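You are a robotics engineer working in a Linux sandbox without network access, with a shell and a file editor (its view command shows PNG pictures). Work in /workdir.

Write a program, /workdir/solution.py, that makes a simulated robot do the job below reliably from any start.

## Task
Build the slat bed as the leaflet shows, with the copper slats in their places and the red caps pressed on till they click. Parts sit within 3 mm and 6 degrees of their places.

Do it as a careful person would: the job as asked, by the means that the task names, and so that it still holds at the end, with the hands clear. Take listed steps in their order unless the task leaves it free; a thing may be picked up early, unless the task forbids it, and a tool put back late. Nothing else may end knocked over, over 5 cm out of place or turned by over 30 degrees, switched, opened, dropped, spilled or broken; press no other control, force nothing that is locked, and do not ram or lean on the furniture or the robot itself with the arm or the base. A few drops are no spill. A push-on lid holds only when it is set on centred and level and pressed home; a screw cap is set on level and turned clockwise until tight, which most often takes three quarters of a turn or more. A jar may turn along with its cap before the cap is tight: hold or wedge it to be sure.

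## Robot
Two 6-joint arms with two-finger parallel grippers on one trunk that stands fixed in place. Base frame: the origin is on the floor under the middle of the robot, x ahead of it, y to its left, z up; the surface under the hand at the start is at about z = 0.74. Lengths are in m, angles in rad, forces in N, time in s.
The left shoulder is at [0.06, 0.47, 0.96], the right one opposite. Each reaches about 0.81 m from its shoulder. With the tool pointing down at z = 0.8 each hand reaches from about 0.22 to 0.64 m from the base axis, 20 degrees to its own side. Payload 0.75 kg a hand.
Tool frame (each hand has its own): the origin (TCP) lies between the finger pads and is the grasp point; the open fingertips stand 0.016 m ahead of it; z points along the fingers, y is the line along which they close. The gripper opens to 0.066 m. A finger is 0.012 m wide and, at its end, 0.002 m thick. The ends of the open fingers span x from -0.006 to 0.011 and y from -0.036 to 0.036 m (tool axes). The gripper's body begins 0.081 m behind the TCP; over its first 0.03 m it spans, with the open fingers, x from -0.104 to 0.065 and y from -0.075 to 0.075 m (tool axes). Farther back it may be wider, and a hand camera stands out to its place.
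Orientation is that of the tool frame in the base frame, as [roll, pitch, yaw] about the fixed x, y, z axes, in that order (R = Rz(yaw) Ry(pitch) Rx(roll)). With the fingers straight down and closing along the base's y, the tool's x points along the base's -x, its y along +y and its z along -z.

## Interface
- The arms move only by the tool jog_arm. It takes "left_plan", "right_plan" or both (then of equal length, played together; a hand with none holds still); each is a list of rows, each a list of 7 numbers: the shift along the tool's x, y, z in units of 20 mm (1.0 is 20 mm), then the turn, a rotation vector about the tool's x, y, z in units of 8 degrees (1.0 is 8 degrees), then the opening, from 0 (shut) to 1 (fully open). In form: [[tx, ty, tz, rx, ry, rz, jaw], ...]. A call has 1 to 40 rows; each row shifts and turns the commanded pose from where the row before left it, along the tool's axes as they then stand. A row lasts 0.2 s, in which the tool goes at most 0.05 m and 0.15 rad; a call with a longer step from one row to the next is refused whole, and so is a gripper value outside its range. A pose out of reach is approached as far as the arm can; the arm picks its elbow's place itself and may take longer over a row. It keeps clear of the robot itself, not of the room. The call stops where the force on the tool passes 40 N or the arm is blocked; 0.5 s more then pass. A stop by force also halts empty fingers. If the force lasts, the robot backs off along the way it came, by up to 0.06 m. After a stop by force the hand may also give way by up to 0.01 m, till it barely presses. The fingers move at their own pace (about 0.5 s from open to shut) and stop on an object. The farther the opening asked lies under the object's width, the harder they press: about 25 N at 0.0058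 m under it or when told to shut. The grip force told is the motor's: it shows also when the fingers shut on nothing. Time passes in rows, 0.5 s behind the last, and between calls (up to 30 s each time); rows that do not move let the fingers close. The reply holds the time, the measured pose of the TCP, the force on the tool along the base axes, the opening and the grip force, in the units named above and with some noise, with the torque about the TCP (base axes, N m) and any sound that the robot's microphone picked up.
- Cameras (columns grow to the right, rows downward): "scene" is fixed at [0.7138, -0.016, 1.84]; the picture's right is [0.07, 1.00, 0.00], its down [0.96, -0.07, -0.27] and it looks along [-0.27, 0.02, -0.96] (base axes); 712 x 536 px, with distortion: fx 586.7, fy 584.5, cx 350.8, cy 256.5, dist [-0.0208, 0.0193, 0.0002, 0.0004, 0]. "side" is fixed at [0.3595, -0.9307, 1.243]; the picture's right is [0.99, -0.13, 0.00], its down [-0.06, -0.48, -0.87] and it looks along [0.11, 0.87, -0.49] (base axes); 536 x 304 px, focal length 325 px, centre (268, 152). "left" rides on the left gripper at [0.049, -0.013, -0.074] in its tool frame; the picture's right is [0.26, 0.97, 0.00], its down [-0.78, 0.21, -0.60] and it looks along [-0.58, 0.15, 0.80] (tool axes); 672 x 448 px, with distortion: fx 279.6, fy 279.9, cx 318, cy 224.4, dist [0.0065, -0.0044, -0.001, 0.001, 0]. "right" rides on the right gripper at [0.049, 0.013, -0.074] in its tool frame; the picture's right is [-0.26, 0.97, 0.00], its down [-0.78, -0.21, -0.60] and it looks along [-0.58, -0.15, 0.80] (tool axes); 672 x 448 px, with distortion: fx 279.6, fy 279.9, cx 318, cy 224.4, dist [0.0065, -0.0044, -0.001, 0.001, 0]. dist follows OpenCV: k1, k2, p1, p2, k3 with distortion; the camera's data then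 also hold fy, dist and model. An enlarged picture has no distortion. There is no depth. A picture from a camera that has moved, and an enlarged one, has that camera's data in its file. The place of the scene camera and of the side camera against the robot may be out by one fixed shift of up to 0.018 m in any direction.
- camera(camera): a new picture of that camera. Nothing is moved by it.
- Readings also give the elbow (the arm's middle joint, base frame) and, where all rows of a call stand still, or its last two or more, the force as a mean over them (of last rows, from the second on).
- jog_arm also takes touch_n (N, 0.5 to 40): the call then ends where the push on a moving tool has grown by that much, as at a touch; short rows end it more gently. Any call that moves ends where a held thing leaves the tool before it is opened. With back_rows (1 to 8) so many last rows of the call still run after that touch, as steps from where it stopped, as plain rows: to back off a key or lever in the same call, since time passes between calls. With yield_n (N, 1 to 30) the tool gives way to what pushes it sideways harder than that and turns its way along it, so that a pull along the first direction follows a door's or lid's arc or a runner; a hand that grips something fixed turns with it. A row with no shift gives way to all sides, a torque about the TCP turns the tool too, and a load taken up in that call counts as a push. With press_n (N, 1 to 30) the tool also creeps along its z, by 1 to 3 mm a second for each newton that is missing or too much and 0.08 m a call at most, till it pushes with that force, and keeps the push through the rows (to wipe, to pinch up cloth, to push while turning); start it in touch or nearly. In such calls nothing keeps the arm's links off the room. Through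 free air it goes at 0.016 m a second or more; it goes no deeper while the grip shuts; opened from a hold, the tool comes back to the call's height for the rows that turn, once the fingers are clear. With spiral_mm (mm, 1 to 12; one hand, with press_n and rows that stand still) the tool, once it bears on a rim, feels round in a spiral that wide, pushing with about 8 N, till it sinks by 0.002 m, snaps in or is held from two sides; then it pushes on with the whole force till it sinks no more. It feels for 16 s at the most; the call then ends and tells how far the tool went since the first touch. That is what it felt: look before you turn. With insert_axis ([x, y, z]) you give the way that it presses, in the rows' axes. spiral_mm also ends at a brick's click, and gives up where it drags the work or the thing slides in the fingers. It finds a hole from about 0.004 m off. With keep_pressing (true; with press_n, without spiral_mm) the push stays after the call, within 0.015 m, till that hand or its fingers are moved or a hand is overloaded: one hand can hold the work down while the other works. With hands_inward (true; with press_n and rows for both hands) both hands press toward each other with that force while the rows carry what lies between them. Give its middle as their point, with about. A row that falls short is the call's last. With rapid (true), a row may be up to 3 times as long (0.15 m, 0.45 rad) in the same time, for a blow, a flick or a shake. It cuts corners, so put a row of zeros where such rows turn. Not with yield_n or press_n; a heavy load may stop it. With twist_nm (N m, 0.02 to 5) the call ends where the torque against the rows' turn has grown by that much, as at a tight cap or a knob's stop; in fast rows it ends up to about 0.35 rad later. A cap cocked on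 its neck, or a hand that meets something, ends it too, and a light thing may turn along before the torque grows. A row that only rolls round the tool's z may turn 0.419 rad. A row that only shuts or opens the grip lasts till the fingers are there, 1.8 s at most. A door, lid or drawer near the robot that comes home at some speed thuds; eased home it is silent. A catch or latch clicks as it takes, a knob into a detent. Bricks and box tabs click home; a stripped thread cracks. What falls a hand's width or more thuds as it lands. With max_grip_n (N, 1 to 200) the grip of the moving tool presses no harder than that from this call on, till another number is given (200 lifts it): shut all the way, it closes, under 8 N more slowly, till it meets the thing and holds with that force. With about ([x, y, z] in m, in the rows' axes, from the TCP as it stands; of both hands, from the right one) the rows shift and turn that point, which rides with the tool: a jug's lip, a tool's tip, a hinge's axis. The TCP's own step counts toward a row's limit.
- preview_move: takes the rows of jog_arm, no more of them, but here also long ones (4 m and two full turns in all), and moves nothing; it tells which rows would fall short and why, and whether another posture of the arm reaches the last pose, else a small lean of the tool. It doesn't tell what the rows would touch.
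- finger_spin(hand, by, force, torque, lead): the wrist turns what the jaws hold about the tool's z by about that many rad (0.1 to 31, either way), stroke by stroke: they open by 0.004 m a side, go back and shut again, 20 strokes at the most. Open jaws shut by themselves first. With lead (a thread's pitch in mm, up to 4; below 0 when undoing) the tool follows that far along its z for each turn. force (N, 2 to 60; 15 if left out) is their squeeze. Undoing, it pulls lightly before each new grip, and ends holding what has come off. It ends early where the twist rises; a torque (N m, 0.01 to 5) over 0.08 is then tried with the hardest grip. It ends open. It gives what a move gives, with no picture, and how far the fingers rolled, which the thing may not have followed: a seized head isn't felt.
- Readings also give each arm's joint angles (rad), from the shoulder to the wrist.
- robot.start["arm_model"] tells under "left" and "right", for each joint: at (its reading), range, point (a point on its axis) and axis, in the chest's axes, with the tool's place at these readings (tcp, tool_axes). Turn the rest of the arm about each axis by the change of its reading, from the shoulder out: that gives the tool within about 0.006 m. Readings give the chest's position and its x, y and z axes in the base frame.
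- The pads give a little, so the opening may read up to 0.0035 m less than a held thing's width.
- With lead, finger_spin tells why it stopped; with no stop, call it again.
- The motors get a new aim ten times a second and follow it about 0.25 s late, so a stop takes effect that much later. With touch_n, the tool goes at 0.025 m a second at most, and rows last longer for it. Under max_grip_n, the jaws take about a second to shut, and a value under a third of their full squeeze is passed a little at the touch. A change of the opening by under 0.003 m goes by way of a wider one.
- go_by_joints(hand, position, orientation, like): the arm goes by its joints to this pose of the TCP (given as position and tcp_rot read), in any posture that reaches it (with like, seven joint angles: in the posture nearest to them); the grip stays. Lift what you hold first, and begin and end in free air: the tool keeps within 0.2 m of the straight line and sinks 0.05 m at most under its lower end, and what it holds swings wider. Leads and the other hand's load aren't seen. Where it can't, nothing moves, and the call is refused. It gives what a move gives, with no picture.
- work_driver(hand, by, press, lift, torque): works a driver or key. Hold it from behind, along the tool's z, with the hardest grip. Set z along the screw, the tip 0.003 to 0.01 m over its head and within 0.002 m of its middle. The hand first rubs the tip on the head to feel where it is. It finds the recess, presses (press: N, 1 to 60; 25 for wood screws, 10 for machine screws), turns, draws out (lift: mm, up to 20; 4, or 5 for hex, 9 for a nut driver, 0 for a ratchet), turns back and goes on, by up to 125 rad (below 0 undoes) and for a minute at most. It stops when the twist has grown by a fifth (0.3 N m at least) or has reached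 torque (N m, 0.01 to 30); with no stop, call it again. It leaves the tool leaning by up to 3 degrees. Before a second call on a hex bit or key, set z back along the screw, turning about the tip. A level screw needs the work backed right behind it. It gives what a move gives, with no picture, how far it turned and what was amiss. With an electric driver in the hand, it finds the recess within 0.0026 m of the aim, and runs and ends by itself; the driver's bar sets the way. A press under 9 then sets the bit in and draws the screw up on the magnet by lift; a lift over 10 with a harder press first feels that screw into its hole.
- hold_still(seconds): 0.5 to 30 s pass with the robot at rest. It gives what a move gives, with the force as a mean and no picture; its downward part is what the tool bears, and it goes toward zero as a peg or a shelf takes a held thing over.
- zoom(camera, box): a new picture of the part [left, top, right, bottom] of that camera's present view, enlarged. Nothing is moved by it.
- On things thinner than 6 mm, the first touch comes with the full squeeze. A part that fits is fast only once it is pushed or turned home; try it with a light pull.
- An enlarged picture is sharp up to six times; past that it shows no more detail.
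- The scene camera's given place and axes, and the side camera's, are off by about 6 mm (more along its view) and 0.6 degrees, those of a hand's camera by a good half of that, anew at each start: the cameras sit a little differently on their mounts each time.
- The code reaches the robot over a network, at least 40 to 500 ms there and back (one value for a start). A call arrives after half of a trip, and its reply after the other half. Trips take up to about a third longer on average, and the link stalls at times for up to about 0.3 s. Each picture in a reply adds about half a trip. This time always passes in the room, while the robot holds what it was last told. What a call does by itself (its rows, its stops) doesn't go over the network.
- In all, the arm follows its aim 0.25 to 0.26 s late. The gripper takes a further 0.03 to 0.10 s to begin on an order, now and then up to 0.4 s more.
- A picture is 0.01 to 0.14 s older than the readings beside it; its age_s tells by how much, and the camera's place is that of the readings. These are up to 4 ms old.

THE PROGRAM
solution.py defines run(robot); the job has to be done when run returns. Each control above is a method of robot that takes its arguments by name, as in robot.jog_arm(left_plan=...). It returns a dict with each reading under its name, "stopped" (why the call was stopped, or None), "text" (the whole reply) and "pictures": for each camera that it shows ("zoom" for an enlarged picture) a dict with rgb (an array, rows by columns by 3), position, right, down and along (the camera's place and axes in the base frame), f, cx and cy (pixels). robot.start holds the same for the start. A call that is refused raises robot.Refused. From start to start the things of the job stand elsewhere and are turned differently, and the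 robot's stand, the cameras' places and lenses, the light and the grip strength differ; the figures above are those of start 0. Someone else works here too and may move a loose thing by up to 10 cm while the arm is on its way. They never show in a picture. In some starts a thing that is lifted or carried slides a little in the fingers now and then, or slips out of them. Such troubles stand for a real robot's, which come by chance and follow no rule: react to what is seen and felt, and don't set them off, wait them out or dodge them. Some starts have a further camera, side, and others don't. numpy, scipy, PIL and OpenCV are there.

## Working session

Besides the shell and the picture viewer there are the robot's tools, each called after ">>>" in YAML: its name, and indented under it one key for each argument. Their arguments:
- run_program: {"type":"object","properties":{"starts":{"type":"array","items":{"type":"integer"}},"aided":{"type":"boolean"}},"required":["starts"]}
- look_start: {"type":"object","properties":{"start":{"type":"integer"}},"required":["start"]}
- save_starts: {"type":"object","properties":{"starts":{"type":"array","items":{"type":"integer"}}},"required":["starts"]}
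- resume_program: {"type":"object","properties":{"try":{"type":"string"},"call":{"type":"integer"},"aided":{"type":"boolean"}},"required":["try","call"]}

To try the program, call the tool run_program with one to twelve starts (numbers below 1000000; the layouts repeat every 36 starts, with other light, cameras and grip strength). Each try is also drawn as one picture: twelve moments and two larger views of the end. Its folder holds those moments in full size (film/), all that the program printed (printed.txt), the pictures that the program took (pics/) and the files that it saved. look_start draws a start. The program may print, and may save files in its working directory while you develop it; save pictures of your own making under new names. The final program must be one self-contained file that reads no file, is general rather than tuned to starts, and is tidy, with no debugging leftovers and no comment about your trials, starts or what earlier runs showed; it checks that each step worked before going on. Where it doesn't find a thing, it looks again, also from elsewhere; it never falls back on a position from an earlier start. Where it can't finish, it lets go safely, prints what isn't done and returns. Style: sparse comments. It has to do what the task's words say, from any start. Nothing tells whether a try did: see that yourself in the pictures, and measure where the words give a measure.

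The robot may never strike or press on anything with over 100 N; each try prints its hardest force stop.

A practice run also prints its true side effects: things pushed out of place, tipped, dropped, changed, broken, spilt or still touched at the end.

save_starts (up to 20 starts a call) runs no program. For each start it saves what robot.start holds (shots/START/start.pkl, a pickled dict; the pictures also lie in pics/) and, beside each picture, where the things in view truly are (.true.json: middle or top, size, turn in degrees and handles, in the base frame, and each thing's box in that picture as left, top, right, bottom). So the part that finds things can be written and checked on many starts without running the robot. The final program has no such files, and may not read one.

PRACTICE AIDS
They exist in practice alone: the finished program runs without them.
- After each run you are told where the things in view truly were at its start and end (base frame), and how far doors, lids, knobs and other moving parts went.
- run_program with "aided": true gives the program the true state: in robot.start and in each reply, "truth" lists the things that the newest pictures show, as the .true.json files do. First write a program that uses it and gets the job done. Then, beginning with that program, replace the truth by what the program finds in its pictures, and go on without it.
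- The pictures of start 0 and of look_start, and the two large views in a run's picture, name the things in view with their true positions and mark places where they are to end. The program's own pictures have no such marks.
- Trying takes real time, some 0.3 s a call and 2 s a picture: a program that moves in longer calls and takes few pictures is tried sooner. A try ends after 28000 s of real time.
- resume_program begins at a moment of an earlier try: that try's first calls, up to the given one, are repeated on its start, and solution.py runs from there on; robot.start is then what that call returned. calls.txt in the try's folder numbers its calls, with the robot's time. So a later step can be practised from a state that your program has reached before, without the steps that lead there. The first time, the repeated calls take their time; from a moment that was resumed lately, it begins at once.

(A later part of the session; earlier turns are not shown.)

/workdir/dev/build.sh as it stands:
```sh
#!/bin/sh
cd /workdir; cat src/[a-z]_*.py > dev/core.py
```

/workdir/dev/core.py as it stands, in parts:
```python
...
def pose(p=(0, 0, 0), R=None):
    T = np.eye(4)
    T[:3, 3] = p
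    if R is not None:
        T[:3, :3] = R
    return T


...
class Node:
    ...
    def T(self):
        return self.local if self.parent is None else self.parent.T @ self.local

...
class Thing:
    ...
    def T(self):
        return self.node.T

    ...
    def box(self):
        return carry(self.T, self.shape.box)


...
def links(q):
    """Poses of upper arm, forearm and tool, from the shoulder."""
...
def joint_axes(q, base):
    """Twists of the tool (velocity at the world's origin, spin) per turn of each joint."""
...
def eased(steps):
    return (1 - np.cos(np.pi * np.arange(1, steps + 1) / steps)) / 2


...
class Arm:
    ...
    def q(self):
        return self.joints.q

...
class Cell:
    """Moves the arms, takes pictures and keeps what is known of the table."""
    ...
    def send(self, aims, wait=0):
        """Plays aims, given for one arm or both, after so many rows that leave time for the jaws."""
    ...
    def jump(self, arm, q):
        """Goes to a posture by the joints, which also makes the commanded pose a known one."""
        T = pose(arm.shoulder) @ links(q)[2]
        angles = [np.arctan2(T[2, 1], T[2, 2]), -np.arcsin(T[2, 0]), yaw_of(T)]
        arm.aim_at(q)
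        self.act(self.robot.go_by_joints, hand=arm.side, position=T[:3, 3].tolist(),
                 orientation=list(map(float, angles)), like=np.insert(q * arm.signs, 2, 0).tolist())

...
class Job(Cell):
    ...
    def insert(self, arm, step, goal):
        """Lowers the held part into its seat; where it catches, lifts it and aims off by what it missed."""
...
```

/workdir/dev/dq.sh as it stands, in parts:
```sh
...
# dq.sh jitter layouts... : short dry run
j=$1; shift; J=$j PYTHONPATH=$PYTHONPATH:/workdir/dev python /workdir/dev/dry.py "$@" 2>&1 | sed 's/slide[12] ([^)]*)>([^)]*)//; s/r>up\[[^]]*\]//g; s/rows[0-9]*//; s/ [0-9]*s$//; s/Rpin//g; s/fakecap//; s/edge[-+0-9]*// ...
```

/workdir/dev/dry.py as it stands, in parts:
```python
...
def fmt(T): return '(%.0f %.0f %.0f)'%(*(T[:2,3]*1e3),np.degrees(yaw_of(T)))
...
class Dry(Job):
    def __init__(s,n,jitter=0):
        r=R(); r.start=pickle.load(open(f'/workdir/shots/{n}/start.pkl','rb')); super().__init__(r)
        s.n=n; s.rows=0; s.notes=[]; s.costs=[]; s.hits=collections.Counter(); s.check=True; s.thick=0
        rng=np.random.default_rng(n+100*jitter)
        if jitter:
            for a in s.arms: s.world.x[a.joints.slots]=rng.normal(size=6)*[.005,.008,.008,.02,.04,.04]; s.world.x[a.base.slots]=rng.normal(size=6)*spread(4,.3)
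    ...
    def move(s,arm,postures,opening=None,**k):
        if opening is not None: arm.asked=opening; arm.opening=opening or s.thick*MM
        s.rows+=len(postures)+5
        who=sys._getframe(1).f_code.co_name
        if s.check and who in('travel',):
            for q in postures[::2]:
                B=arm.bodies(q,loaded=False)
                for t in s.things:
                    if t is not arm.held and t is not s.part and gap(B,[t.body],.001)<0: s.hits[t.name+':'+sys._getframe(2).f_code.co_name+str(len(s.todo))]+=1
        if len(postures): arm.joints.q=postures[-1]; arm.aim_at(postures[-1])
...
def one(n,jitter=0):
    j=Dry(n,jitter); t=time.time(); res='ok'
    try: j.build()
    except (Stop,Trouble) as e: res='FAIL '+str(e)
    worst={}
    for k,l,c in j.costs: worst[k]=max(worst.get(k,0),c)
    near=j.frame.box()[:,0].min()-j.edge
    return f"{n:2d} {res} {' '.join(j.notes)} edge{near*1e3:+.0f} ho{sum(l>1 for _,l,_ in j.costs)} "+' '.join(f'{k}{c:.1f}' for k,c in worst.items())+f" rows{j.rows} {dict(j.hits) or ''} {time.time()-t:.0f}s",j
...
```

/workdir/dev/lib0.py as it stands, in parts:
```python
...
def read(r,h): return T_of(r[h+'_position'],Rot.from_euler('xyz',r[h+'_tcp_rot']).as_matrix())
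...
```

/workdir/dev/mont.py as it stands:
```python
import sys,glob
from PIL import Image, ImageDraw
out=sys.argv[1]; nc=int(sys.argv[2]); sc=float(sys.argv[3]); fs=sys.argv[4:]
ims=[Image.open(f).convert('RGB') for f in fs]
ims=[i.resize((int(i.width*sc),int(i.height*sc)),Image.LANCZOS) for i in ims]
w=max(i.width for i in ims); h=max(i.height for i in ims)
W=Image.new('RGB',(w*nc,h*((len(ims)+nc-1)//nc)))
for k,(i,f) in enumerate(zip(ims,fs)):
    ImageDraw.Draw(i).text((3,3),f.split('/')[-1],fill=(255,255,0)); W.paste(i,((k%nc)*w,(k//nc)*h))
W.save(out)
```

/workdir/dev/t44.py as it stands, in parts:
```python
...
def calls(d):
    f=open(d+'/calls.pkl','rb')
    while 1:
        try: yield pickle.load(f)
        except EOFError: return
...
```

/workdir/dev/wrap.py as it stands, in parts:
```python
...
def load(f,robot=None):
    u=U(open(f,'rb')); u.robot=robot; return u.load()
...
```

View /workdir/v/m3030.png

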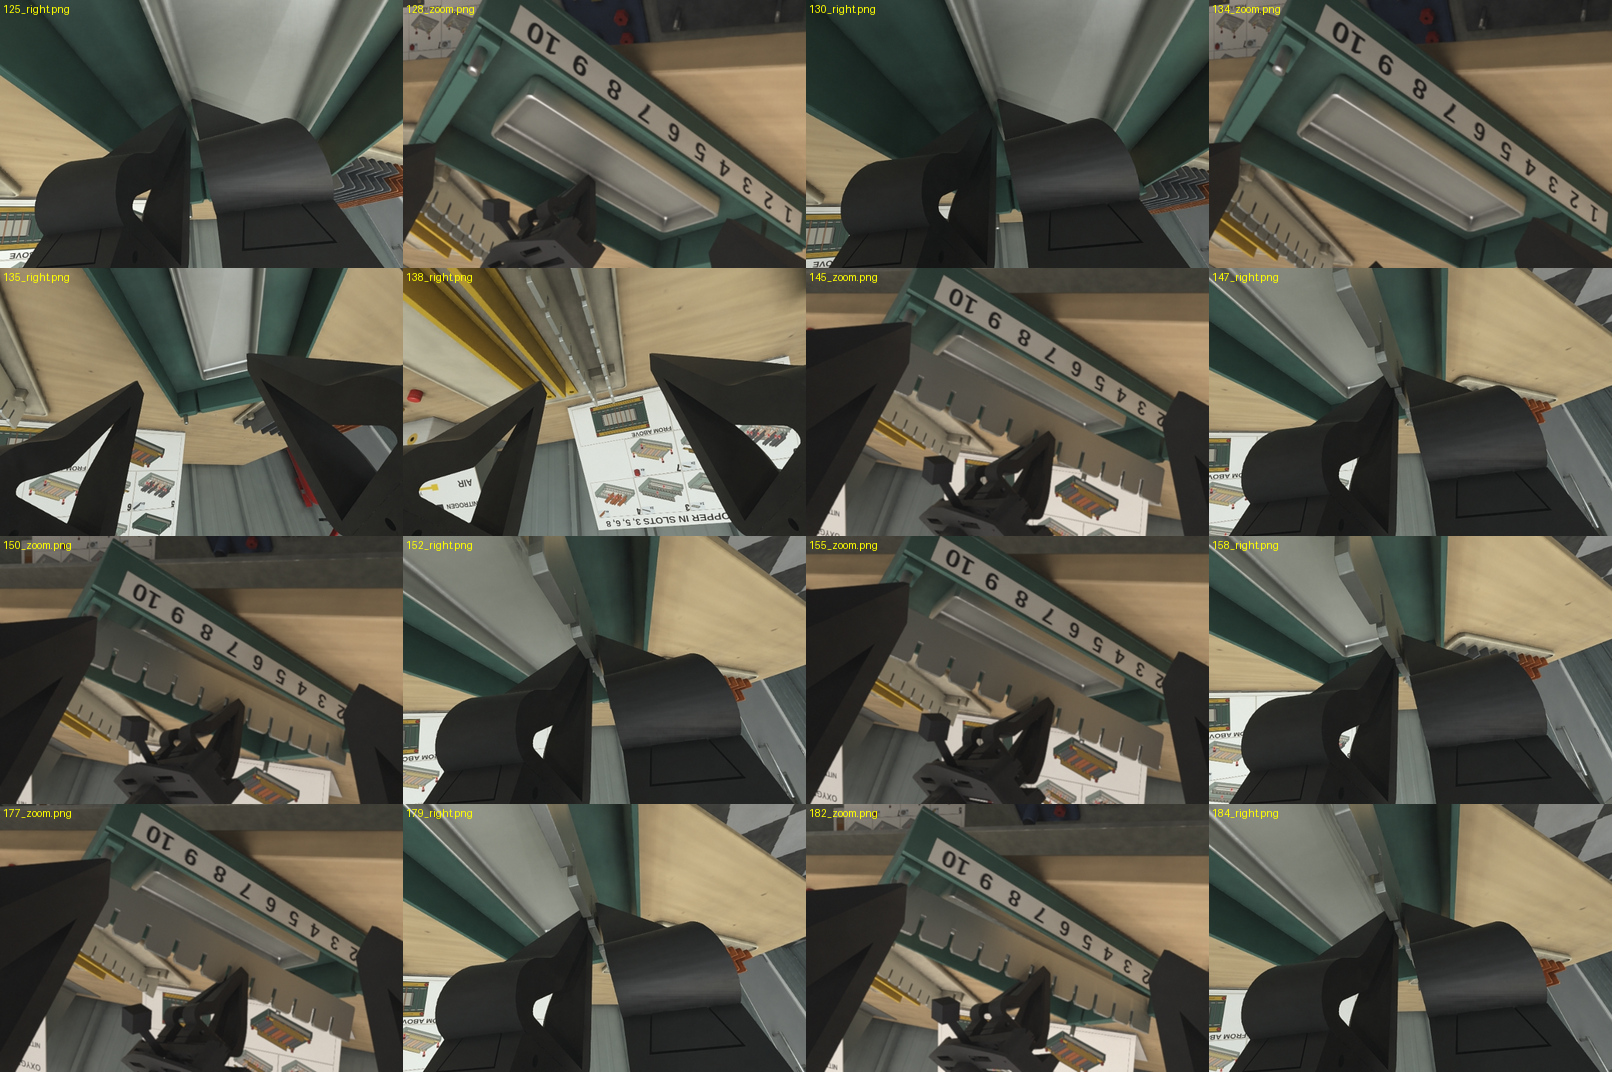

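View /workdir/v/m3035.png

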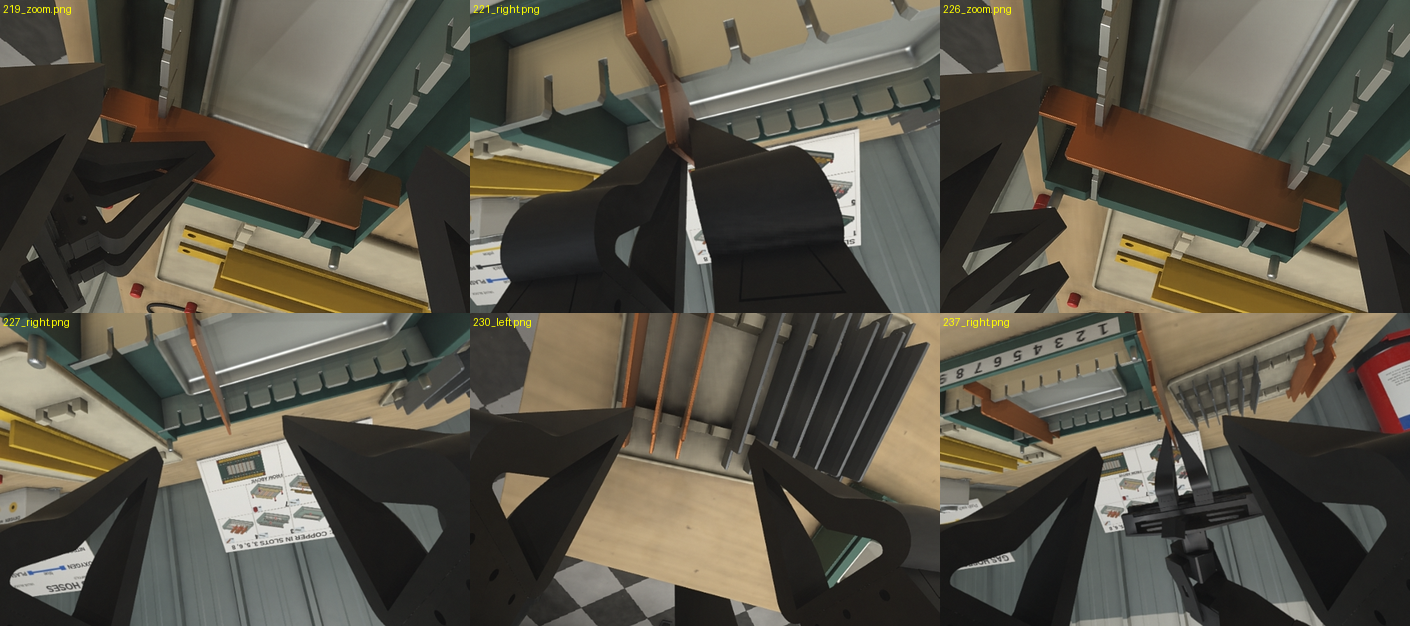

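```bash
cd /workdir && cat > solution.py <<'E'
def run(robot):
    print(robot.start["text"])
    print(robot.hold_still(seconds=1)["text"])
    for c in ("scene", "left", "right"):
        robot.camera(camera=c)
    try: robot.camera(camera="side")
    except robot.Refused: pass
E
```

```text
(no output)
```

>>> resume_program:
  try: "050_start3030"
  call: 158

```text
start 3030: the program ran to its end; ended at 343 s after 5 calls; force stops 1, the hardest at 40 N; side effects: sb comb0 is still touched; sb comb0 does not stay where it was left; picture: runs/051_start3030/film.png
truly, at the start (base frame, m): slat frame middle [0.547, 0.045, 0.773], turned -142.0 degrees; slag pan middle [0.637, -0.357, 0.755], turned 0.0 degrees; slat comb middle [0.585, -0.167, 0.768], turned 0.0 degrees; slat comb middle [0.585, -0.197, 0.768], turned 0.0 degrees; steel slat middle [0.588, 0.379, 0.769], turned 0.0 degrees; steel slat middle [0.588, 0.353, 0.769], turned 0.0 degrees; copper slat middle [0.587, 0.483, 0.769], turned 0.0 degrees; steel slat middle [0.588, 0.327, 0.769], turned 0.0 degrees; copper slat middle [0.587, 0.457, 0.769], turned 0.0 degrees; copper slat middle [0.588, 0.431, 0.769], turned 0.0 degrees; steel slat middle [0.589, 0.301, 0.769], turned 0.0 degrees; copper slat middle [0.588, 0.405, 0.769], turned 0.0 degrees; steel slat middle [0.589, 0.275, 0.769], turned 0.0 degrees; steel slat middle [0.589, 0.249, 0.769], turned 0.0 degrees; fence middle [0.585, -0.24, 0.763], turned 0.0 degrees; fence middle [0.585, -0.285, 0.763], turned 0.0 degrees
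truly, at the end (base frame, m): slat frame middle [0.458, 0.045, 0.773], turned -142.0 degrees; slag pan middle [0.457, 0.044, 0.757], turned 38.0 degrees; slat comb middle [0.419, 0.084, 0.793], turned 38.0 degrees; slat comb middle [0.585, -0.197, 0.768], turned 0.0 degrees; steel slat middle [0.588, 0.379, 0.769], turned 0.0 degrees; steel slat middle [0.588, 0.353, 0.769], turned 0.0 degrees; copper slat middle [0.587, 0.483, 0.769], turned 0.0 degrees; steel slat middle [0.588, 0.327, 0.769], turned 0.0 degrees; copper slat middle [0.587, 0.457, 0.769], turned 0.0 degrees; copper slat middle [0.588, 0.431, 0.769], turned 0.0 degrees; steel slat middle [0.589, 0.301, 0.769], turned 0.0 degrees; copper slat middle [0.588, 0.405, 0.769], turned 0.0 degrees; steel slat middle [0.589, 0.275, 0.769], turned 0.0 degrees; steel slat middle [0.589, 0.249, 0.769], turned 0.0 degrees; fence middle [0.585, -0.24, 0.763], turned 0.0 degrees; fence middle [0.585, -0.285, 0.763], turned 0.0 degrees
time: 340.2
left_position: [0.1868, 0.1751, 0.9034]
left_tcp_rot: [-3.028, 0.653, 2.665]
left_force: [-0.6, 0.3, 1.4]
left_ft_torque: [0.07, 0.01, 0.11]
left_opening: 0.0661
left_grasp_force: 0.0
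left_joint angles: [1.435, -0.188, 0.0, 2.51, -0.995, 0.536, 1.726]
left_elbow: [0.0591, 0.4655, 1.2679]
right_position: [0.414, 0.0883, 0.81]
right_tcp_rot: [3.103, 0.393, -2.52]
right_force: [-9.9, -15.6, -2.1]
right_ft_torque: [0.15, -0.17, 0.03]
right_opening: 0.0039
right_grasp_force: 32.7
right_joint angles: [1.042, 1.08, 0.0, 0.672, -0.141, 1.018, 0.464]
right_elbow: [0.2091, -0.2177, 1.0511]
right joints allow a turn about the tool's z of: [2.443, -3.491]
chest position: [-0.0, 0.0, 0.9599]
chest axes: [[1.0, 0.0, 0.0], [0.0, 1.0, 0.0], [0.0, 0.0, 1.0]]
stops so far: 1, the hardest at 40 N
stopped in row 6 (right hand): the force on the tool passed its limit at 40 N (the readings are from after the stop); the commanded pose is now the measured one
time: 341.9
left_position: [0.1868, 0.1751, 0.9034]
left_tcp_rot: [-3.028, 0.653, 2.665]
left_force: [0.4, -0.3, 0.4]
left_mean force: [-0.03, -0.05, 1.1]
left_ft_torque: [0.07, 0.01, 0.09]
left_opening: 0.0661
left_grasp_force: 0.1
left_joint angles: [1.435, -0.188, 0.0, 2.51, -0.995, 0.536, 1.726]
left_elbow: [0.0591, 0.4655, 1.2679]
right_position: [0.414, 0.0883, 0.81]
right_tcp_rot: [3.102, 0.392, -2.522]
right_force: [-8.9, -16.2, -1.1]
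right_mean force: [-9.82, -16.57, -1.84]
right_ft_torque: [0.17, -0.14, 0.04]
right_opening: 0.004
right_grasp_force: 33.6
right_joint angles: [1.042, 1.082, 0.0, 0.67, -0.141, 1.018, 0.464]
right_elbow: [0.2108, -0.2158, 1.0494]
chest position: [-0.0, 0.0, 0.9599]
chest axes: [[1.0, 0.0, 0.0], [0.0, 1.0, 0.0], [0.0, 0.0, 1.0]]
stops so far: 1, the hardest at 40 N
```

>>> resume_program:
  try: "050_start3030"
  call: 171

```text
start 3030: the program ran to its end; ended at 377 s after 5 calls; force stops 7, the hardest at 40 N; side effects: sb comb0 is still touched; picture: runs/052_start3030/film.png
truly, at the start (base frame, m): slat frame middle [0.547, 0.045, 0.773], turned -142.0 degrees; slag pan middle [0.637, -0.357, 0.755], turned 0.0 degrees; slat comb middle [0.585, -0.167, 0.768], turned 0.0 degrees; slat comb middle [0.585, -0.197, 0.768], turned 0.0 degrees; steel slat middle [0.588, 0.379, 0.769], turned 0.0 degrees; steel slat middle [0.588, 0.353, 0.769], turned 0.0 degrees; copper slat middle [0.587, 0.483, 0.769], turned 0.0 degrees; steel slat middle [0.588, 0.327, 0.769], turned 0.0 degrees; copper slat middle [0.587, 0.457, 0.769], turned 0.0 degrees; copper slat middle [0.588, 0.431, 0.769], turned 0.0 degrees; steel slat middle [0.589, 0.301, 0.769], turned 0.0 degrees; copper slat middle [0.588, 0.405, 0.769], turned 0.0 degrees; steel slat middle [0.589, 0.275, 0.769], turned 0.0 degrees; steel slat middle [0.589, 0.249, 0.769], turned 0.0 degrees; fence middle [0.585, -0.24, 0.763], turned 0.0 degrees; fence middle [0.585, -0.285, 0.763], turned 0.0 degrees
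truly, at the end (base frame, m): slat frame middle [0.458, 0.045, 0.773], turned -142.0 degrees; slag pan middle [0.457, 0.044, 0.757], turned 38.0 degrees; slat comb middle [0.406, 0.066, 0.839], turned 38.0 degrees; slat comb middle [0.585, -0.197, 0.768], turned 0.0 degrees; steel slat middle [0.588, 0.379, 0.769], turned 0.0 degrees; steel slat middle [0.588, 0.353, 0.769], turned 0.0 degrees; copper slat middle [0.587, 0.483, 0.769], turned 0.0 degrees; steel slat middle [0.588, 0.327, 0.769], turned 0.0 degrees; copper slat middle [0.587, 0.457, 0.769], turned 0.0 degrees; copper slat middle [0.588, 0.431, 0.769], turned 0.0 degrees; steel slat middle [0.589, 0.301, 0.769], turned 0.0 degrees; copper slat middle [0.588, 0.405, 0.769], turned 0.0 degrees; steel slat middle [0.589, 0.275, 0.769], turned 0.0 degrees; steel slat middle [0.589, 0.249, 0.769], turned 0.0 degrees; fence middle [0.585, -0.24, 0.763], turned 0.0 degrees; fence middle [0.585, -0.285, 0.763], turned 0.0 degrees
time: 373.6
left_position: [0.0984, 0.7845, 1.0459]
left_tcp_rot: [-3.142, 0.105, -1.694]
left_force: [-0.6, -1.5, -1.1]
left_ft_torque: [0.19, 0.01, -0.01]
left_opening: 0.0661
left_grasp_force: 0.0
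left_joint angles: [-1.449, -0.206, 0.0, 1.848, 0.0, 1.396, -0.003]
left_elbow: [0.0591, 0.4645, 1.2679]
right_position: [0.4031, 0.0728, 0.8562]
right_tcp_rot: [-3.136, 0.286, -2.492]
right_force: [4.6, 9.2, -2.0]
right_ft_torque: [-0.19, 0.03, 0.01]
right_opening: 0.004
right_grasp_force: 32.7
right_joint angles: [1.042, 1.058, 0.0, 0.539, -0.119, 1.285, 0.412]
right_elbow: [0.2071, -0.2197, 1.0581]
right joints allow a turn about the tool's z of: [2.618, -3.316]
chest position: [-0.0, 0.0, 0.9599]
chest axes: [[1.0, 0.0, 0.0], [0.0, 1.0, 0.0], [0.0, 0.0, 1.0]]
stops so far: 7, the hardest at 40 N
stopped in row 3 (right hand): the force on the tool passed its limit at 40 N (the readings are from after the stop); the commanded pose is now the measured one
time: 375.3
left_position: [0.0984, 0.7845, 1.0459]
left_tcp_rot: [-3.142, 0.105, -1.694]
left_force: [0.4, -1.9, -1.9]
left_mean force: [-0.02, -1.72, -1.31]
left_ft_torque: [0.18, 0.01, -0.02]
left_opening: 0.0661
left_grasp_force: 0.1
left_joint angles: [-1.449, -0.206, 0.0, 1.848, 0.0, 1.396, -0.002]
left_elbow: [0.0591, 0.4645, 1.2679]
right_position: [0.4029, 0.0729, 0.8553]
right_tcp_rot: [-3.135, 0.285, -2.492]
right_force: [4.1, 7.2, -2.2]
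right_mean force: [4.76, 8.23, -1.52]
right_ft_torque: [-0.16, 0.08, 0.0]
right_opening: 0.004
right_grasp_force: 33.3
right_joint angles: [1.042, 1.058, 0.0, 0.541, -0.119, 1.285, 0.412]
right_elbow: [0.2071, -0.2197, 1.0581]
chest position: [-0.0, 0.0, 0.9599]
chest axes: [[1.0, 0.0, 0.0], [0.0, 1.0, 0.0], [0.0, 0.0, 1.0]]
stops so far: 7, the hardest at 40 N
```

>>> resume_program:
  try: "050_start3035"
  call: 205

```text
start 3035: the program ran to its end; ended at 493 s after 5 calls; force stops 0; side effects: sb slat5 is still touched; picture: runs/053_start3035/film.png
truly, at the start (base frame, m): slat frame middle [0.512, -0.102, 0.773], turned -92.0 degrees; slag pan middle [0.554, -0.516, 0.755], turned -4.0 degrees; slat comb middle [0.515, -0.323, 0.768], turned -4.0 degrees; slat comb middle [0.513, -0.353, 0.768], turned -4.0 degrees; steel slat middle [0.538, 0.238, 0.769], turned 10.0 degrees; steel slat middle [0.543, 0.213, 0.769], turned 10.0 degrees; copper slat middle [0.52, 0.341, 0.769], turned 10.0 degrees; steel slat middle [0.547, 0.187, 0.769], turned 10.0 degrees; copper slat middle [0.525, 0.315, 0.769], turned 10.0 degrees; copper slat middle [0.529, 0.289, 0.769], turned 10.0 degrees; steel slat middle [0.552, 0.161, 0.769], turned 10.0 degrees; copper slat middle [0.534, 0.264, 0.769], turned 10.0 degrees; steel slat middle [0.556, 0.136, 0.769], turned 10.0 degrees; steel slat middle [0.561, 0.11, 0.769], turned 10.0 degrees; fence middle [0.51, -0.396, 0.763], turned -4.0 degrees; fence middle [0.507, -0.441, 0.763], turned -4.0 degrees
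truly, at the end (base frame, m): slat frame middle [0.402, -0.092, 0.773], turned -92.0 degrees; slag pan middle [0.402, -0.091, 0.757], turned 88.0 degrees; slat comb middle [0.348, -0.09, 0.768], turned 88.0 degrees; slat comb middle [0.456, -0.093, 0.769], turned 88.0 degrees; steel slat middle [0.538, 0.238, 0.769], turned 10.0 degrees; steel slat middle [0.543, 0.213, 0.769], turned 10.0 degrees; copper slat middle [0.52, 0.341, 0.769], turned 10.0 degrees; steel slat middle [0.547, 0.187, 0.769], turned 10.0 degrees; copper slat middle [0.525, 0.315, 0.769], turned 10.0 degrees; copper slat middle [0.324, 0.077, 0.876], turned 179.0 degrees; steel slat middle [0.552, 0.161, 0.769], turned 10.0 degrees; copper slat middle [0.399, -0.157, 0.79], turned 178.0 degrees; steel slat middle [0.556, 0.136, 0.769], turned 10.0 degrees; steel slat middle [0.561, 0.11, 0.769], turned 10.0 degrees; fence middle [0.51, -0.396, 0.763], turned -4.0 degrees; fence middle [0.507, -0.441, 0.763], turned -4.0 degrees
time: 490.7
left_position: [0.3564, 0.0769, 0.8893]
left_tcp_rot: [3.124, -0.328, 3.114]
left_force: [-5.5, 4.4, -0.8]
left_mean force: [-4.96, 5.54, -1.09]
left_ft_torque: [-0.04, -0.16, 0.01]
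left_opening: 0.0026
left_grasp_force: 33.2
left_joint angles: [0.834, 0.73, 0.0, 1.059, 0.225, 1.595, 0.782]
left_elbow: [0.2243, 0.2878, 1.1449]
right_position: [0.2911, 0.0769, 0.8864]
right_tcp_rot: [3.124, 0.742, 3.099]
right_force: [0.9, 8.2, 0.6]
right_mean force: [1.06, 7.87, 0.97]
right_ft_torque: [-0.15, 0.12, -0.14]
right_opening: 0.0224
right_grasp_force: 0.1
right_joint angles: [1.398, 0.866, 0.0, 0.958, -0.771, 1.279, 1.649]
right_elbow: [0.1072, -0.2066, 1.1069]
right joints allow a turn about the tool's z of: [1.396, -4.712]
chest position: [-0.0001, -0.0, 0.9598]
chest axes: [[1.0, 0.0, 0.0], [0.0, 1.0, 0.0], [0.0, 0.0, 1.0]]
time: 492.3
left_position: [0.3564, 0.0769, 0.8893]
left_tcp_rot: [3.124, -0.33, 3.114]
left_force: [-5.4, 5.1, -1.3]
left_mean force: [-5.16, 5.1, -1.24]
left_ft_torque: [-0.04, -0.15, 0.0]
left_opening: 0.0026
left_grasp_force: 33.2
left_joint angles: [0.834, 0.731, 0.0, 1.059, 0.225, 1.595, 0.782]
left_elbow: [0.2243, 0.2878, 1.1449]
right_position: [0.2912, 0.0768, 0.8863]
right_tcp_rot: [3.124, 0.742, 3.099]
right_force: [1.6, 7.9, 0.3]
right_mean force: [1.09, 7.55, 0.41]
right_ft_torque: [-0.08, 0.1, -0.11]
right_opening: 0.0224
right_grasp_force: 0.0
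right_joint angles: [1.396, 0.866, 0.0, 0.958, -0.771, 1.279, 1.649]
right_elbow: [0.1072, -0.2066, 1.1069]
chest position: [-0.0001, -0.0, 0.9598]
chest axes: [[1.0, 0.0, 0.0], [0.0, 1.0, 0.0], [0.0, 0.0, 1.0]]
```

```bash
cd /workdir && cp dev/final_049.py solution.py; ls -dt runs/* | head -4
```

```text
runs/053_start3035
runs/052_start3030
runs/051_start3030
runs/050_start3057
```

```bash
cd /workdir && ls runs/053_start3035/pics/*.png runs/052_start3030/pics/*.png | tail -16; A=$(ls runs/053_start3035/pics/*.png | tail -3); B=$(ls runs/052_start3030/pics/*.png | tail -3); python dev/mont.py v/m2.png 3 0.75 $A $B; grep -n "^CRUISE\|^MAKESHIFT\|^FAULTS\|^TABLE" solution.py; grep -n "Spot\b\|Spot(\|Kind(" -A1 solution.py | head -60
```

```text
runs/052_start3030/pics/205_scene.png
runs/052_start3030/pics/206_left.png
runs/052_start3030/pics/207_right.png
runs/052_start3030/pics/208_side.png
runs/053_start3035/pics/243_scene.png
runs/053_start3035/pics/244_left.png
runs/053_start3035/pics/245_right.png
runs/053_start3035/pics/246_side.png
21:TABLE = 0.74
22:CRUISE = TABLE + 0.108          # nothing that travels hangs lower than this
32:FAULTS = (Trouble, ValueError)  # the latter: a fit or a search that came to nothing
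362:MAKESHIFT = 4                   # cost of the spots that serve to pick up a fallen part
359:Spot = namedtuple("Spot", "offsets walls tip width wide cost roll push heading", defaults=(0, 0, 0, 0))
360-# turns: symmetry; slack: opening added to let it go; weight in N
--
367:    return (*(Spot((x,), (0,), height - 8.5, thickness, 6, MAKESHIFT + abs(x) / 6) for x in (-26, -13, 0, 13, 26)),
368:            *(Spot(offsets, (e * height / 2,), tip, height, 14, MAKESHIFT, e * np.pi / 2, 5.5) for e in (1, -1)))
369-
--
371:PAN = Kind("pan", pan_shape(), 2, 10, 1.3, (Spot((-40, -20, 0, 20, 40), (35.8, -35.8), 4.5, 2.7, 18),))
372:COMB = Kind("comb", comb_shape(), 2, 7, 3.2, (
373:    Spot((-26, 0, 26), (0,), 16, 4, 16), Spot((-26, 26), (0,), 19, 4, 15, 0.3), *fallen_spots(4, COMB_TOP, 0.5)))
374:SLAT = Kind("slat", slat_shape(), 2, 7, 1.2, (
375:    Spot((-40, -27, -14, 0, 14, 27, 40), (0,), 18, 2.6, 13), *fallen_spots(2.6, 39.6, 1.2, (-48, -26, 0, 26, 48))))
376:FENCE = Kind("fence", fence_shape(), 2, 6, 1.7, (
377:    Spot((-50, -25, 0, 25, 50), (0,), 15, 5.6, 18), *fallen_spots(5.6, 35.3, 1.5)))
378:CAP = Kind("cap", cap_shape(), 12, 10, 0, (
379:    *(Spot((0,), (0,), tip, 16, 20, cost) for tip, cost in ((3, 0), (7, 1), (10.6, 3))),
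380:    Spot((-3.5,), (0,), 4, 16, 20, 3.5),
381:    *(Spot((0,), (CAP_TOP / 2,), tip, 16, 16, MAKESHIFT + (tip > -4), np.pi / 2, 0, heading)
382-      for tip in (-4, -2.5) for heading in (0, np.pi / 2, -np.pi / 2)),
383:    Spot((-3.5,), (0,), 4 - CAP_TOP, 16, 20, MAKESHIFT, np.pi)))
384-ON_SIDE = pose((-CAP_TOP / 2 * MM, 0, 0.008), rot_y(np.pi / 2))
--
386:LONG_WALL = Kind("wall", FRAME, 2, 10, 0, (Spot((-110, -75, -40, 0, 40, 75, 110), (88.2, -88.2), 20, 3.6, 18),))
387:END_WALL = Kind("end", FRAME, 2, 10, 0, (Spot((-32, 0, 32), (144, -144), 27, 16, 18),))
388:SLAT_END = Kind("slat", SLAT.shape, 2, 7, 0, tuple(Spot((-77, -81), (0,), tip, 2.6, 6, tip / 6) for tip in (3, 6, 9)))
389-
```

View /workdir/v/m2.png

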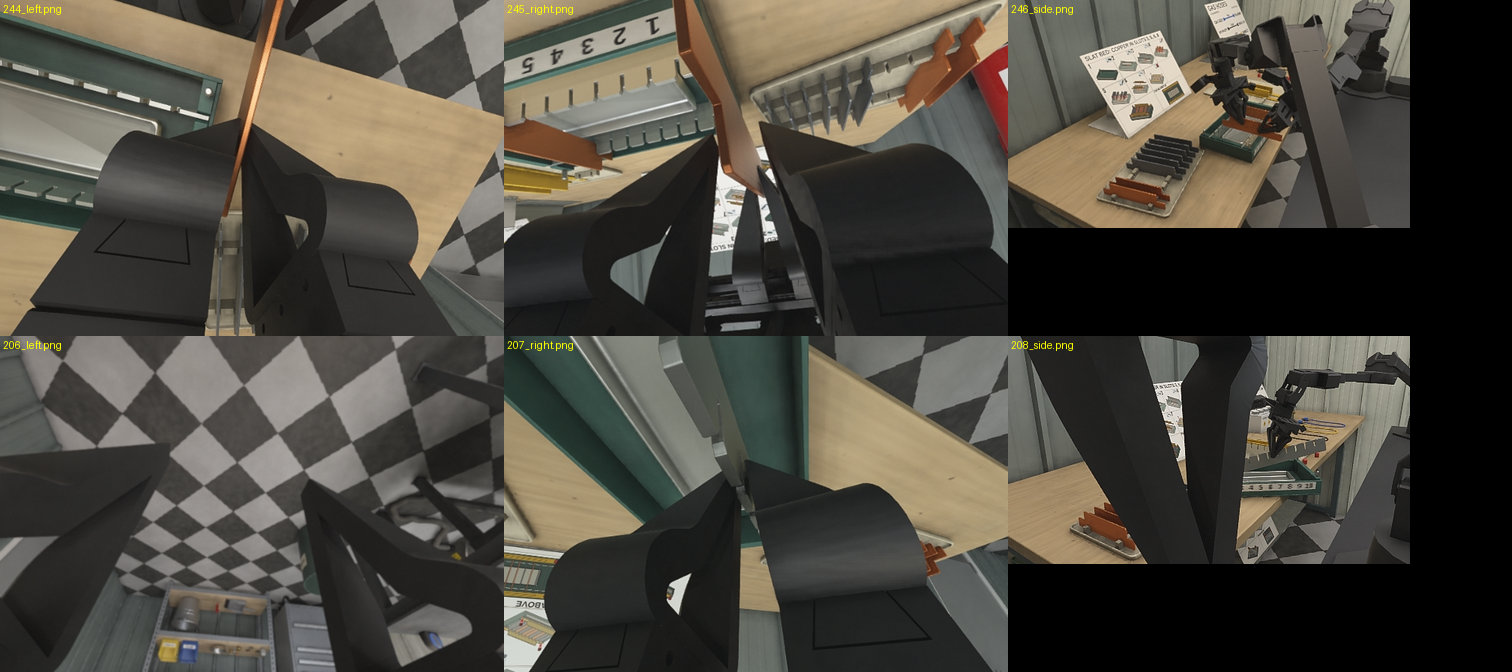

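```bash
cd /workdir && cat > dev/x_stretch.py <<'E'
import sys,pickle
sys.path.insert(0,'/workdir/dev')
from core import *
np.set_printoptions(suppress=True,linewidth=200,precision=3)
class R:
    def __init__(s,r):
        s.r=r; s.start={**pickle.load(open('/workdir/shots/0/start.pkl','rb')),**{k:v for k,v in r.start.items() if k!='pictures'}}; s.Refused=r.Refused
    def __getattr__(s,n):
        def f(**k):
            s.last=getattr(s.r,n)(**k); return s.last
        return f
def run(robot):
    r=R(robot); c=Cell(r); a=c.arms[1]; a.asked=0
    class K: weight=3.2
    class H: kind=K
    def tau():
        J=joint_axes(a.q,pose(-links(a.q)[2][:3,3])); return J.T@np.r_[r.last['right_force'],r.last['right_ft_torque']]
    def lead(p):
        a.held=H; out=a.lead(p); a.held=None; return out
    def go(tag,fn):
        for n in range(5):
            try: fn(); ok=True
            except Trouble as e: ok=False; msg=str(e)[:18]
            print(tag,'ok' if ok else msg,'q',a.q[1:3],'z %.3f'%a.T[2,3],'F',np.array(r.last['right_force']),'tau',tau()[1:3].round(2))
            if ok: return
    def lin(q,n): return [a.q+(q-a.q)*s for s in eased(n)]
    out=a.q.copy(); out[1]-=0.08; out[2]=0.54
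    near=out+(0,-0.23,0.4,0,-0.17,0)
    def normal(q): c.send({a:lead(lin(q,7))})
    def slow(q): c.send({a:lead(lin(q,25))})
    def phase(q):
        # each joint moves while the other is loaded the same way
        for j,k in ((1,2),(2,1)) if q[1]<a.q[1] else ((2,1),(1,2)):
            w=np.sign(q[j]-a.q[j]); mid=a.q.copy(); mid[k]+=w*0.002; end=mid.copy(); end[j]=q[j]
            if j==2: end[3:]=q[3:]
            c.send({a:lead([mid]+[mid+(end-mid)*s for s in eased(6)])})
    go('up',lambda:phase(out))
    for tag,fn in (('normal',normal),('slow',slow),('phase',phase)):
        go(tag+' in ',lambda:fn(near)); go(tag+' out',lambda:fn(out))
    go('joints in',lambda:c.jump(a,near)); go('joints out',lambda:c.jump(a,out))
E
cp dev/x_stretch.py solution.py
```

```text
(no output)
```

>>> resume_program:
  try: "050_start3030"
  call: 171

```text
start 3030: the program ran to its end; ended at 443 s after 38 calls; force stops 35, the hardest at 40 N; side effects: sb comb0 is still touched; picture: runs/054_start3030/film.png
truly, at the start (base frame, m): slat frame middle [0.547, 0.045, 0.773], turned -142.0 degrees; slag pan middle [0.637, -0.357, 0.755], turned 0.0 degrees; slat comb middle [0.585, -0.167, 0.768], turned 0.0 degrees; slat comb middle [0.585, -0.197, 0.768], turned 0.0 degrees; steel slat middle [0.588, 0.379, 0.769], turned 0.0 degrees; steel slat middle [0.588, 0.353, 0.769], turned 0.0 degrees; copper slat middle [0.587, 0.483, 0.769], turned 0.0 degrees; steel slat middle [0.588, 0.327, 0.769], turned 0.0 degrees; copper slat middle [0.587, 0.457, 0.769], turned 0.0 degrees; copper slat middle [0.588, 0.431, 0.769], turned 0.0 degrees; steel slat middle [0.589, 0.301, 0.769], turned 0.0 degrees; copper slat middle [0.588, 0.405, 0.769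], turned 0.0 degrees; steel slat middle [0.589, 0.275, 0.769], turned 0.0 degrees; steel slat middle [0.589, 0.249, 0.769], turned 0.0 degrees; fence middle [0.585, -0.24, 0.763], turned 0.0 degrees; fence middle [0.585, -0.285, 0.763], turned 0.0 degrees
truly, at the end (base frame, m): slat frame middle [0.458, 0.045, 0.773], turned -142.0 degrees; slag pan middle [0.46, 0.039, 0.757], turned 37.0 degrees; slat comb middle [0.407, 0.07, 0.876], turned 39.0 degrees; slat comb middle [0.585, -0.197, 0.768], turned 0.0 degrees; steel slat middle [0.588, 0.379, 0.769], turned 0.0 degrees; steel slat middle [0.588, 0.353, 0.769], turned 0.0 degrees; copper slat middle [0.587, 0.483, 0.769], turned 0.0 degrees; steel slat middle [0.588, 0.327, 0.769], turned 0.0 degrees; copper slat middle [0.587, 0.457, 0.769], turned 0.0 degrees; copper slat middle [0.588, 0.431, 0.769], turned 0.0 degrees; steel slat middle [0.589, 0.301, 0.769], turned 0.0 degrees; copper slat middle [0.588, 0.405, 0.769], turned 0.0 degrees; steel slat middle [0.589, 0.275, 0.769], turned 0.0 degrees; steel slat middle [0.589, 0.249, 0.769], turned 0.0 degrees; fence middle [0.585, -0.24, 0.763], turned 0.0 degrees; fence middle [0.585, -0.285, 0.763], turned 0.0 degrees
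z 0.822 F [-5.5 -8.4 -3.6] tau [3.75 3.66]
normal in  stopped in row 3 ( q [1.056 0.677] z 0.813 F [ -8.6 -13.5  -3.5] tau [4.35 4.86]
normal out stopped in row 6 ( q [1.046 0.57 ] z 0.854 F [ 0.3 -0.4 -1.1] tau [0.81 0.52]
normal out stopped in row 5 ( q [1.043 0.56 ] z 0.859 F [-0.3 -0.1 -2.2] tau [1.48 0.87]
normal out stopped in row 6 ( q [1.039 0.527] z 0.872 F [ 5.6  8.5 -0.9] tau [-0.1  -1.38]
normal out stopped in row 3 ( q [1.038 0.547] z 0.866 F [ 0.6  1.8 -0.3] tau [ 0.15 -0.13]
normal out stopped in row 4 ( q [1.038 0.56 ] z 0.862 F [ 5.9  8.7 -2.4] tau [ 0.58 -1.17]
slow in  stopped in row 6 ( q [1.038 0.579] z 0.855 F [-5.6 -7.9 -3.5] tau [3.11 3.08]
slow in  stopped in row 4 ( q [1.042 0.637] z 0.835 F [ 5.   9.1 -2.1] tau [ 0.22 -1.42]
slow in  stopped in row 6 ( q [1.04  0.647] z 0.833 F [ 2.2  3.3 -2.5] tau [1.2  0.08]
slow in  stopped in row 5 ( q [1.041 0.66 ] z 0.828 F [ 4.7  7.9 -1.8] tau [ 0.09 -1.35]
slow in  stopped in row 6 ( q [1.034 0.661] z 0.832 F [ -5.7 -10.7  -2.6] tau [3.11 3.59]
slow out stopped in row 7 ( q [1.031 0.647] z 0.839 F [ 3.7  6.3 -1.4] tau [ 0.19 -0.97]
slow out stopped in row 12  q [1.024 0.596] z 0.860 F [ 2.9  5.3 -1.1] tau [ 0.31 -0.64]
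slow out stopped in row 17  q [1.003 0.555] z 0.887 F [ 3.3  4.8 -0.3] tau [-0.1  -0.83]
slow out stopped in row 8 ( q [1.002 0.565] z 0.884 F [ 3.6  6.9 -0.4] tau [-0.09 -1.07]
slow out ok q [0.947 0.529] z 0.930 F [-0.7 -0.8 -7.8] tau [4.86 2.82]
phase in  stopped in row 5 ( q [0.941 0.525] z 0.937 F [ 2.   2.5 -1.7] tau [0.95 0.07]
phase in  stopped in row 5 ( q [0.937 0.504] z 0.947 F [ 4.4  6.1 -0.1] tau [ 0.16 -0.84]
phase in  stopped in row 4 ( q [0.935 0.504] z 0.948 F [ -9.4 -15.8  -5.9] tau [3.9  4.66]
phase in  stopped in row 5 ( q [0.935 0.506] z 0.948 F [-4.5 -7.8 -5.3] tau [3.45 3.16]
phase in  stopped in row 4 ( q [0.941 0.494] z 0.949 F [ 3.1  4.9 -0.1] tau [ 0.11 -0.67]
phase out ok q [0.976 0.54 ] z 0.908 F [ 7.1 12.3 -2.4] tau [ 0.94 -1.42]
joints in stopped (right han q [0.967 0.714] z 0.856 F [ -7.8 -12.8  -4.1] tau [3.93 4.6 ]
joints in stopped (right han q [0.951 0.841] z 0.825 F [ -7.  -13.1  -2.8] tau [3.54 4.63]
joints in stopped (right han q [0.939 0.91 ] z 0.811 F [-5.9 -9.3 -3.3] tau [3.42 3.93]
joints in stopped (right han q [0.933 0.93 ] z 0.809 F [ 1.1  1.2 -0.2] tau [ 0.   -0.26]
joints in stopped (right han q [0.918 0.947] z 0.812 F [-3.2 -6.3 -3.3] tau [2.78 2.83]
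joints out ok q [0.985 0.571] z 0.892 F [ -9.  -17.7  -5.2] tau [4.49 5.32]
```

```bash
cd /workdir && cp dev/final_049.py solution.py; nproc
```

```text
2
```

```bash
cd /workdir && python - <<'E'
s=open('dev/dry.py').read()
s=s.replace("s.check=True; s.thick=0","s.check=not os.environ.get('FAST'); s.thick=0; s.elb={}")
s=s.replace("        who=sys._getframe(1).f_code.co_name\n","""        who=sys._getframe(1).f_code.co_name
        if len(postures):
            fr=sys._getframe(1 if who!='travel' else 2); k=(s.part.name.split()[-1][:2] if s.part else '')+':'+fr.f_code.co_name[:4]+('+' if arm.held else '')
            s.elb[k]=min(s.elb.get(k,9),min(q[2] for q in postures))
""")
s=s.replace("""    near=j.frame.box()""","""    if os.environ.get('E'): return f"{n:2d} {res} ho{sum(l>1 for _,l,_ in j.costs)} R{sum(x[0]=='R' for x in j.notes)} {fmt(j.frame.T)} "+' '.join(f'{k}{e*100:.0f}' for k,e in sorted(j.elb.items(),key=lambda x:x[1]) if e<float(os.environ['E']))+f" {dict(j.hits) or ''}",j
    near=j.frame.box()""")
open('dev/dry.py','w').write(s)
E
sh dev/build.sh; time FAST=1 E=0.72 python dev/dry.py 2>&1 | cut -c1-200
```

```text
 0 ok ho0 R1 (398 4 -144) ca:inse+62 ca:fit71 
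 1 ok ho6 R1 (466 -63 -87) sl:pois63 fe:inse+64 sl:gras65 sl:inse+67 :cali68 sl:take68 sl:watc69 co:inse+71 
 2 ok ho1 R1 (406 11 1) :cali63 fe:pois65 fe:gras66 sl:pois70 co:inse+71 sl:inse+71 sl:gras71 
 3 ok ho0 R0 (402 -43 -174) sl:pois49 sl:gras52 :cali59 sl:inse+60 
 4 ok ho2 R1 (443 37 180) sl:inse+54 sl:fit68 sl:pois72 
 5 ok ho0 R1 (362 21 85) sl:inse+60 pa:watc68 co:trav68 co:inse+71 
 6 ok ho0 R2 (447 35 -142)  
 7 ok ho2 R1 (441 25 -178) sl:inse+55 sl:pois60 sl:gras62 sl:fit70 pa:inse+71 
 8 ok ho1 R1 (413 19 0) :cali63 sl:inse+66 co:inse+67 sl:pois68 sl:gras70 
 9 ok ho2 R1 (401 27 -3) sl:pois49 sl:gras52 sl:inse+54 sl:fit69 fe:pois70 
10 ok ho1 R1 (398 16 -3) co:inse+54 co:fit66 co:pois67 
11 ok ho5 R0 (402 -92 -92) sl:pois49 sl:gras52 sl:inse+56 sl:fit69 
12 ok ho1 R1 (438 10 -171) co:inse+60 sl:inse+65 :cali67 ca:pois72 
13 ok ho1 R1 (406 16 177) co:inse+64 sl:inse+70 
14 ok ho7 R0 (475 -101 -93) sl:pois46 sl:gras48 :cali59 ca:pois60 sl:fetc+63 sl:inse+66 co:inse+71 ca:inse+72 
15 ok ho2 R1 (404 26 175) fe:pois61 fe:gras62 sl:inse+63 ca:pois63 :cali69 
16 ok ho0 R1 (420 -0 16) fe:pois47 fe:gras50 :cali66 
17 ok ho1 R1 (369 2 -90) sl:inse+51 sl:fit65 sl:pois65 :cali66 fe:pois72 
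18 ok ho8 R0 (487 -104 -86) sl:pois50 sl:gras53 sl:inse+65 sl:fetc+72 
19 ok ho5 R0 (442 -102 -7) sl:inse+50 sl:pois54 sl:gras56 :cali61 sl:fit66 :trav67 ca:pres71 
20 ok ho1 R1 (374 34 -89) sl:pois53 sl:gras56 :cali62 :pois62 sl:inse+64 fe:pois68 fe:gras69 sl:fetc+69 
21 ok ho6 R0 (411 -18 -28) sl:pois59 sl:gras61 :cali65 sl:inse+65 :pois67 ca:pres70 fe:pois71 
22 ok ho6 R0 (441 -100 167) fe:pois45 sl:pois47 fe:gras49 sl:gras50 sl:inse+61 :cali66 sl:fetc+70 
23 ok ho4 R0 (421 -92 172) sl:inse+64 
24 ok ho0 R1 (423 -13 21) :cali59 sl:inse+71 
25 ok ho0 R0 (374 -82 179) sl:inse+54 sl:gras68 
26 ok ho1 R1 (411 7 179) co:pois62 co:gras62 fe:pois63 sl:inse+65 fe:gras66 
27 ok ho3 R0 (388 -40 -88) sl:inse+49 sl:pois50 sl:gras53 sl:fit63 :cali68 ca:inse+68 ca:pois69 
28 ok ho8 R0 (462 -153 -89) sl:inse+54 sl:pois61 sl:gras63 sl:take68 sl:watc68 
29 ok ho1 R1 (411 22 -1) co:inse+60 :cali62 sl:pois65 sl:inse+67 sl:gras67 co:fit71 
30 ok ho6 R0 (421 -95 -89) sl:inse+61 sl:pois70 
31 ok ho6 R0 (522 -249 -89) sl:inse+57 sl:fit59 fe:pois60 sl:pois62 sl:gras71 
32 ok ho7 R0 (370 -137 -91) sl:pois56 sl:gras59 :cali65 sl:inse+72 
33 ok ho0 R1 (418 -18 15) sl:pois55 sl:gras57 :cali59 sl:inse+69 ca:pois69 
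34 ok ho6 R1 (463 -83 -90) sl:inse+59 :cali63 ca:pois63 co:inse+66 sl:pois70 fe:inse+72 sl:fit72 
35 ok ho8 R0 (472 -190 -171) sl:inse+62 :cali71 
real	3m13.435s
user	6m20.935s
sys	0m0.385s
```

```bash
cd /workdir && ls -d runs/*/calls.pkl | sed 's/_start.*//' | uniq -c | tail -8; cat > dev/t80.py <<'E'
import sys,glob,pickle; sys.path.insert(0,'/workdir/dev')
from core import *
np.set_printoptions(suppress=True,linewidth=200,precision=1)
rows=[]
for f in sorted(glob.glob('runs/04[0-8]_*/calls.pkl')):
    h=open(f,'rb')
    while True:
        try: n,name,k,r,aims=pickle.load(h)
        except Exception: break
        if name!='jog_arm' or not aims: continue
        for side in('left','right'):
            if side+'_plan' not in k: continue
            sg=np.array([-1,1,1,-1,1,-1]) if side=='left' else np.ones(6)
            q=np.delete(r[side+'_joint angles'],2)*sg; F=np.array(r[side+'_force']); u=np.array([np.cos(q[0]),np.sin(q[0]),0])
            lag=q-aims[side]
            if r['stopped'] and 'force' in r['stopped']: print(f[5:19],n,side,q[1:3].round(2).tolist(),F,r['stopped'][:32],len(k[side+'_plan']))
            else: rows.append((q[2],F@u,F[2],lag[1]*1e3,lag[2]*1e3,q[1],hash((f,side))%9973))
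R=np.array(rows); print(len(R))
for lo,hi in((.4,.55),(.55,.65),(.65,.75),(.75,.85),(.85,1),(1,1.3),(1.3,1.7),(1.7,2.7)):
    m=R[(R[:,0]>=lo)&(R[:,0]<hi)]
    if len(m)>5:
        c=np.linalg.lstsq(np.c_[m[:,3],m[:,4],np.ones(len(m))],m[:,1],rcond=None)[0]
        print(lo,hi,len(m),'Fr pct',np.percentile(m[:,1],[0.5,5,50,95,99.5]),'fit',c.round(2).tolist(),'lag s',np.percentile(m[:,3],[5,95]),'e',np.percentile(m[:,4],[5,95]))
E
python dev/t80.py
```

```text
      1 runs/032
      8 runs/033
      8 runs/035
      6 runs/036
      8 runs/037
      8 runs/038
      6 runs/039
      8 runs/043
2841
0.4 0.55 10 Fr pct [-17.7 -17.6   2.4  15.5  19. ] fit [0.77, 0.09, -20.39] lag s [ 7.8 43.1] e [-6.2 31.4]
0.55 0.65 36 Fr pct [-19.1 -18.5  -4.8   7.5   9.7] fit [0.44, 0.12, -15.0] lag s [ 3.8 43.5] e [-9.1 27.8]
0.65 0.75 134 Fr pct [-19.7 -18.   -3.   16.4  22.1] fit [0.29, -0.16, -6.8] lag s [-5.3 43.6] e [-5.2 23.9]
0.75 0.85 226 Fr pct [-17.9 -15.8   0.2  12.5  19.8] fit [0.13, -0.08, -2.09] lag s [-31.3  43.4] e [-16.1  26.5]
0.85 1 314 Fr pct [-16.6 -15.2   0.8  14.6  18.7] fit [0.21, -0.32, -1.73] lag s [-22.2  41.9] e [-10.4  22.3]
1 1.3 496 Fr pct [-13.8 -12.7   0.2  16.3  23.7] fit [0.11, 0.02, -2.1] lag s [-22.   40.8] e [-5.7 31.5]
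1.3 1.7 678 Fr pct [-10.8  -9.6   0.4  13.6  20.7] fit [0.07, 0.04, -0.85] lag s [-21.8  40.4] e [-9.3 22.9]
1.7 2.7 947 Fr pct [-9.2 -6.5  1.6  9.8 17.2] fit [0.06, 0.02, 1.48] lag s [-8.9 50.1] e [-18.5  17. ]
```

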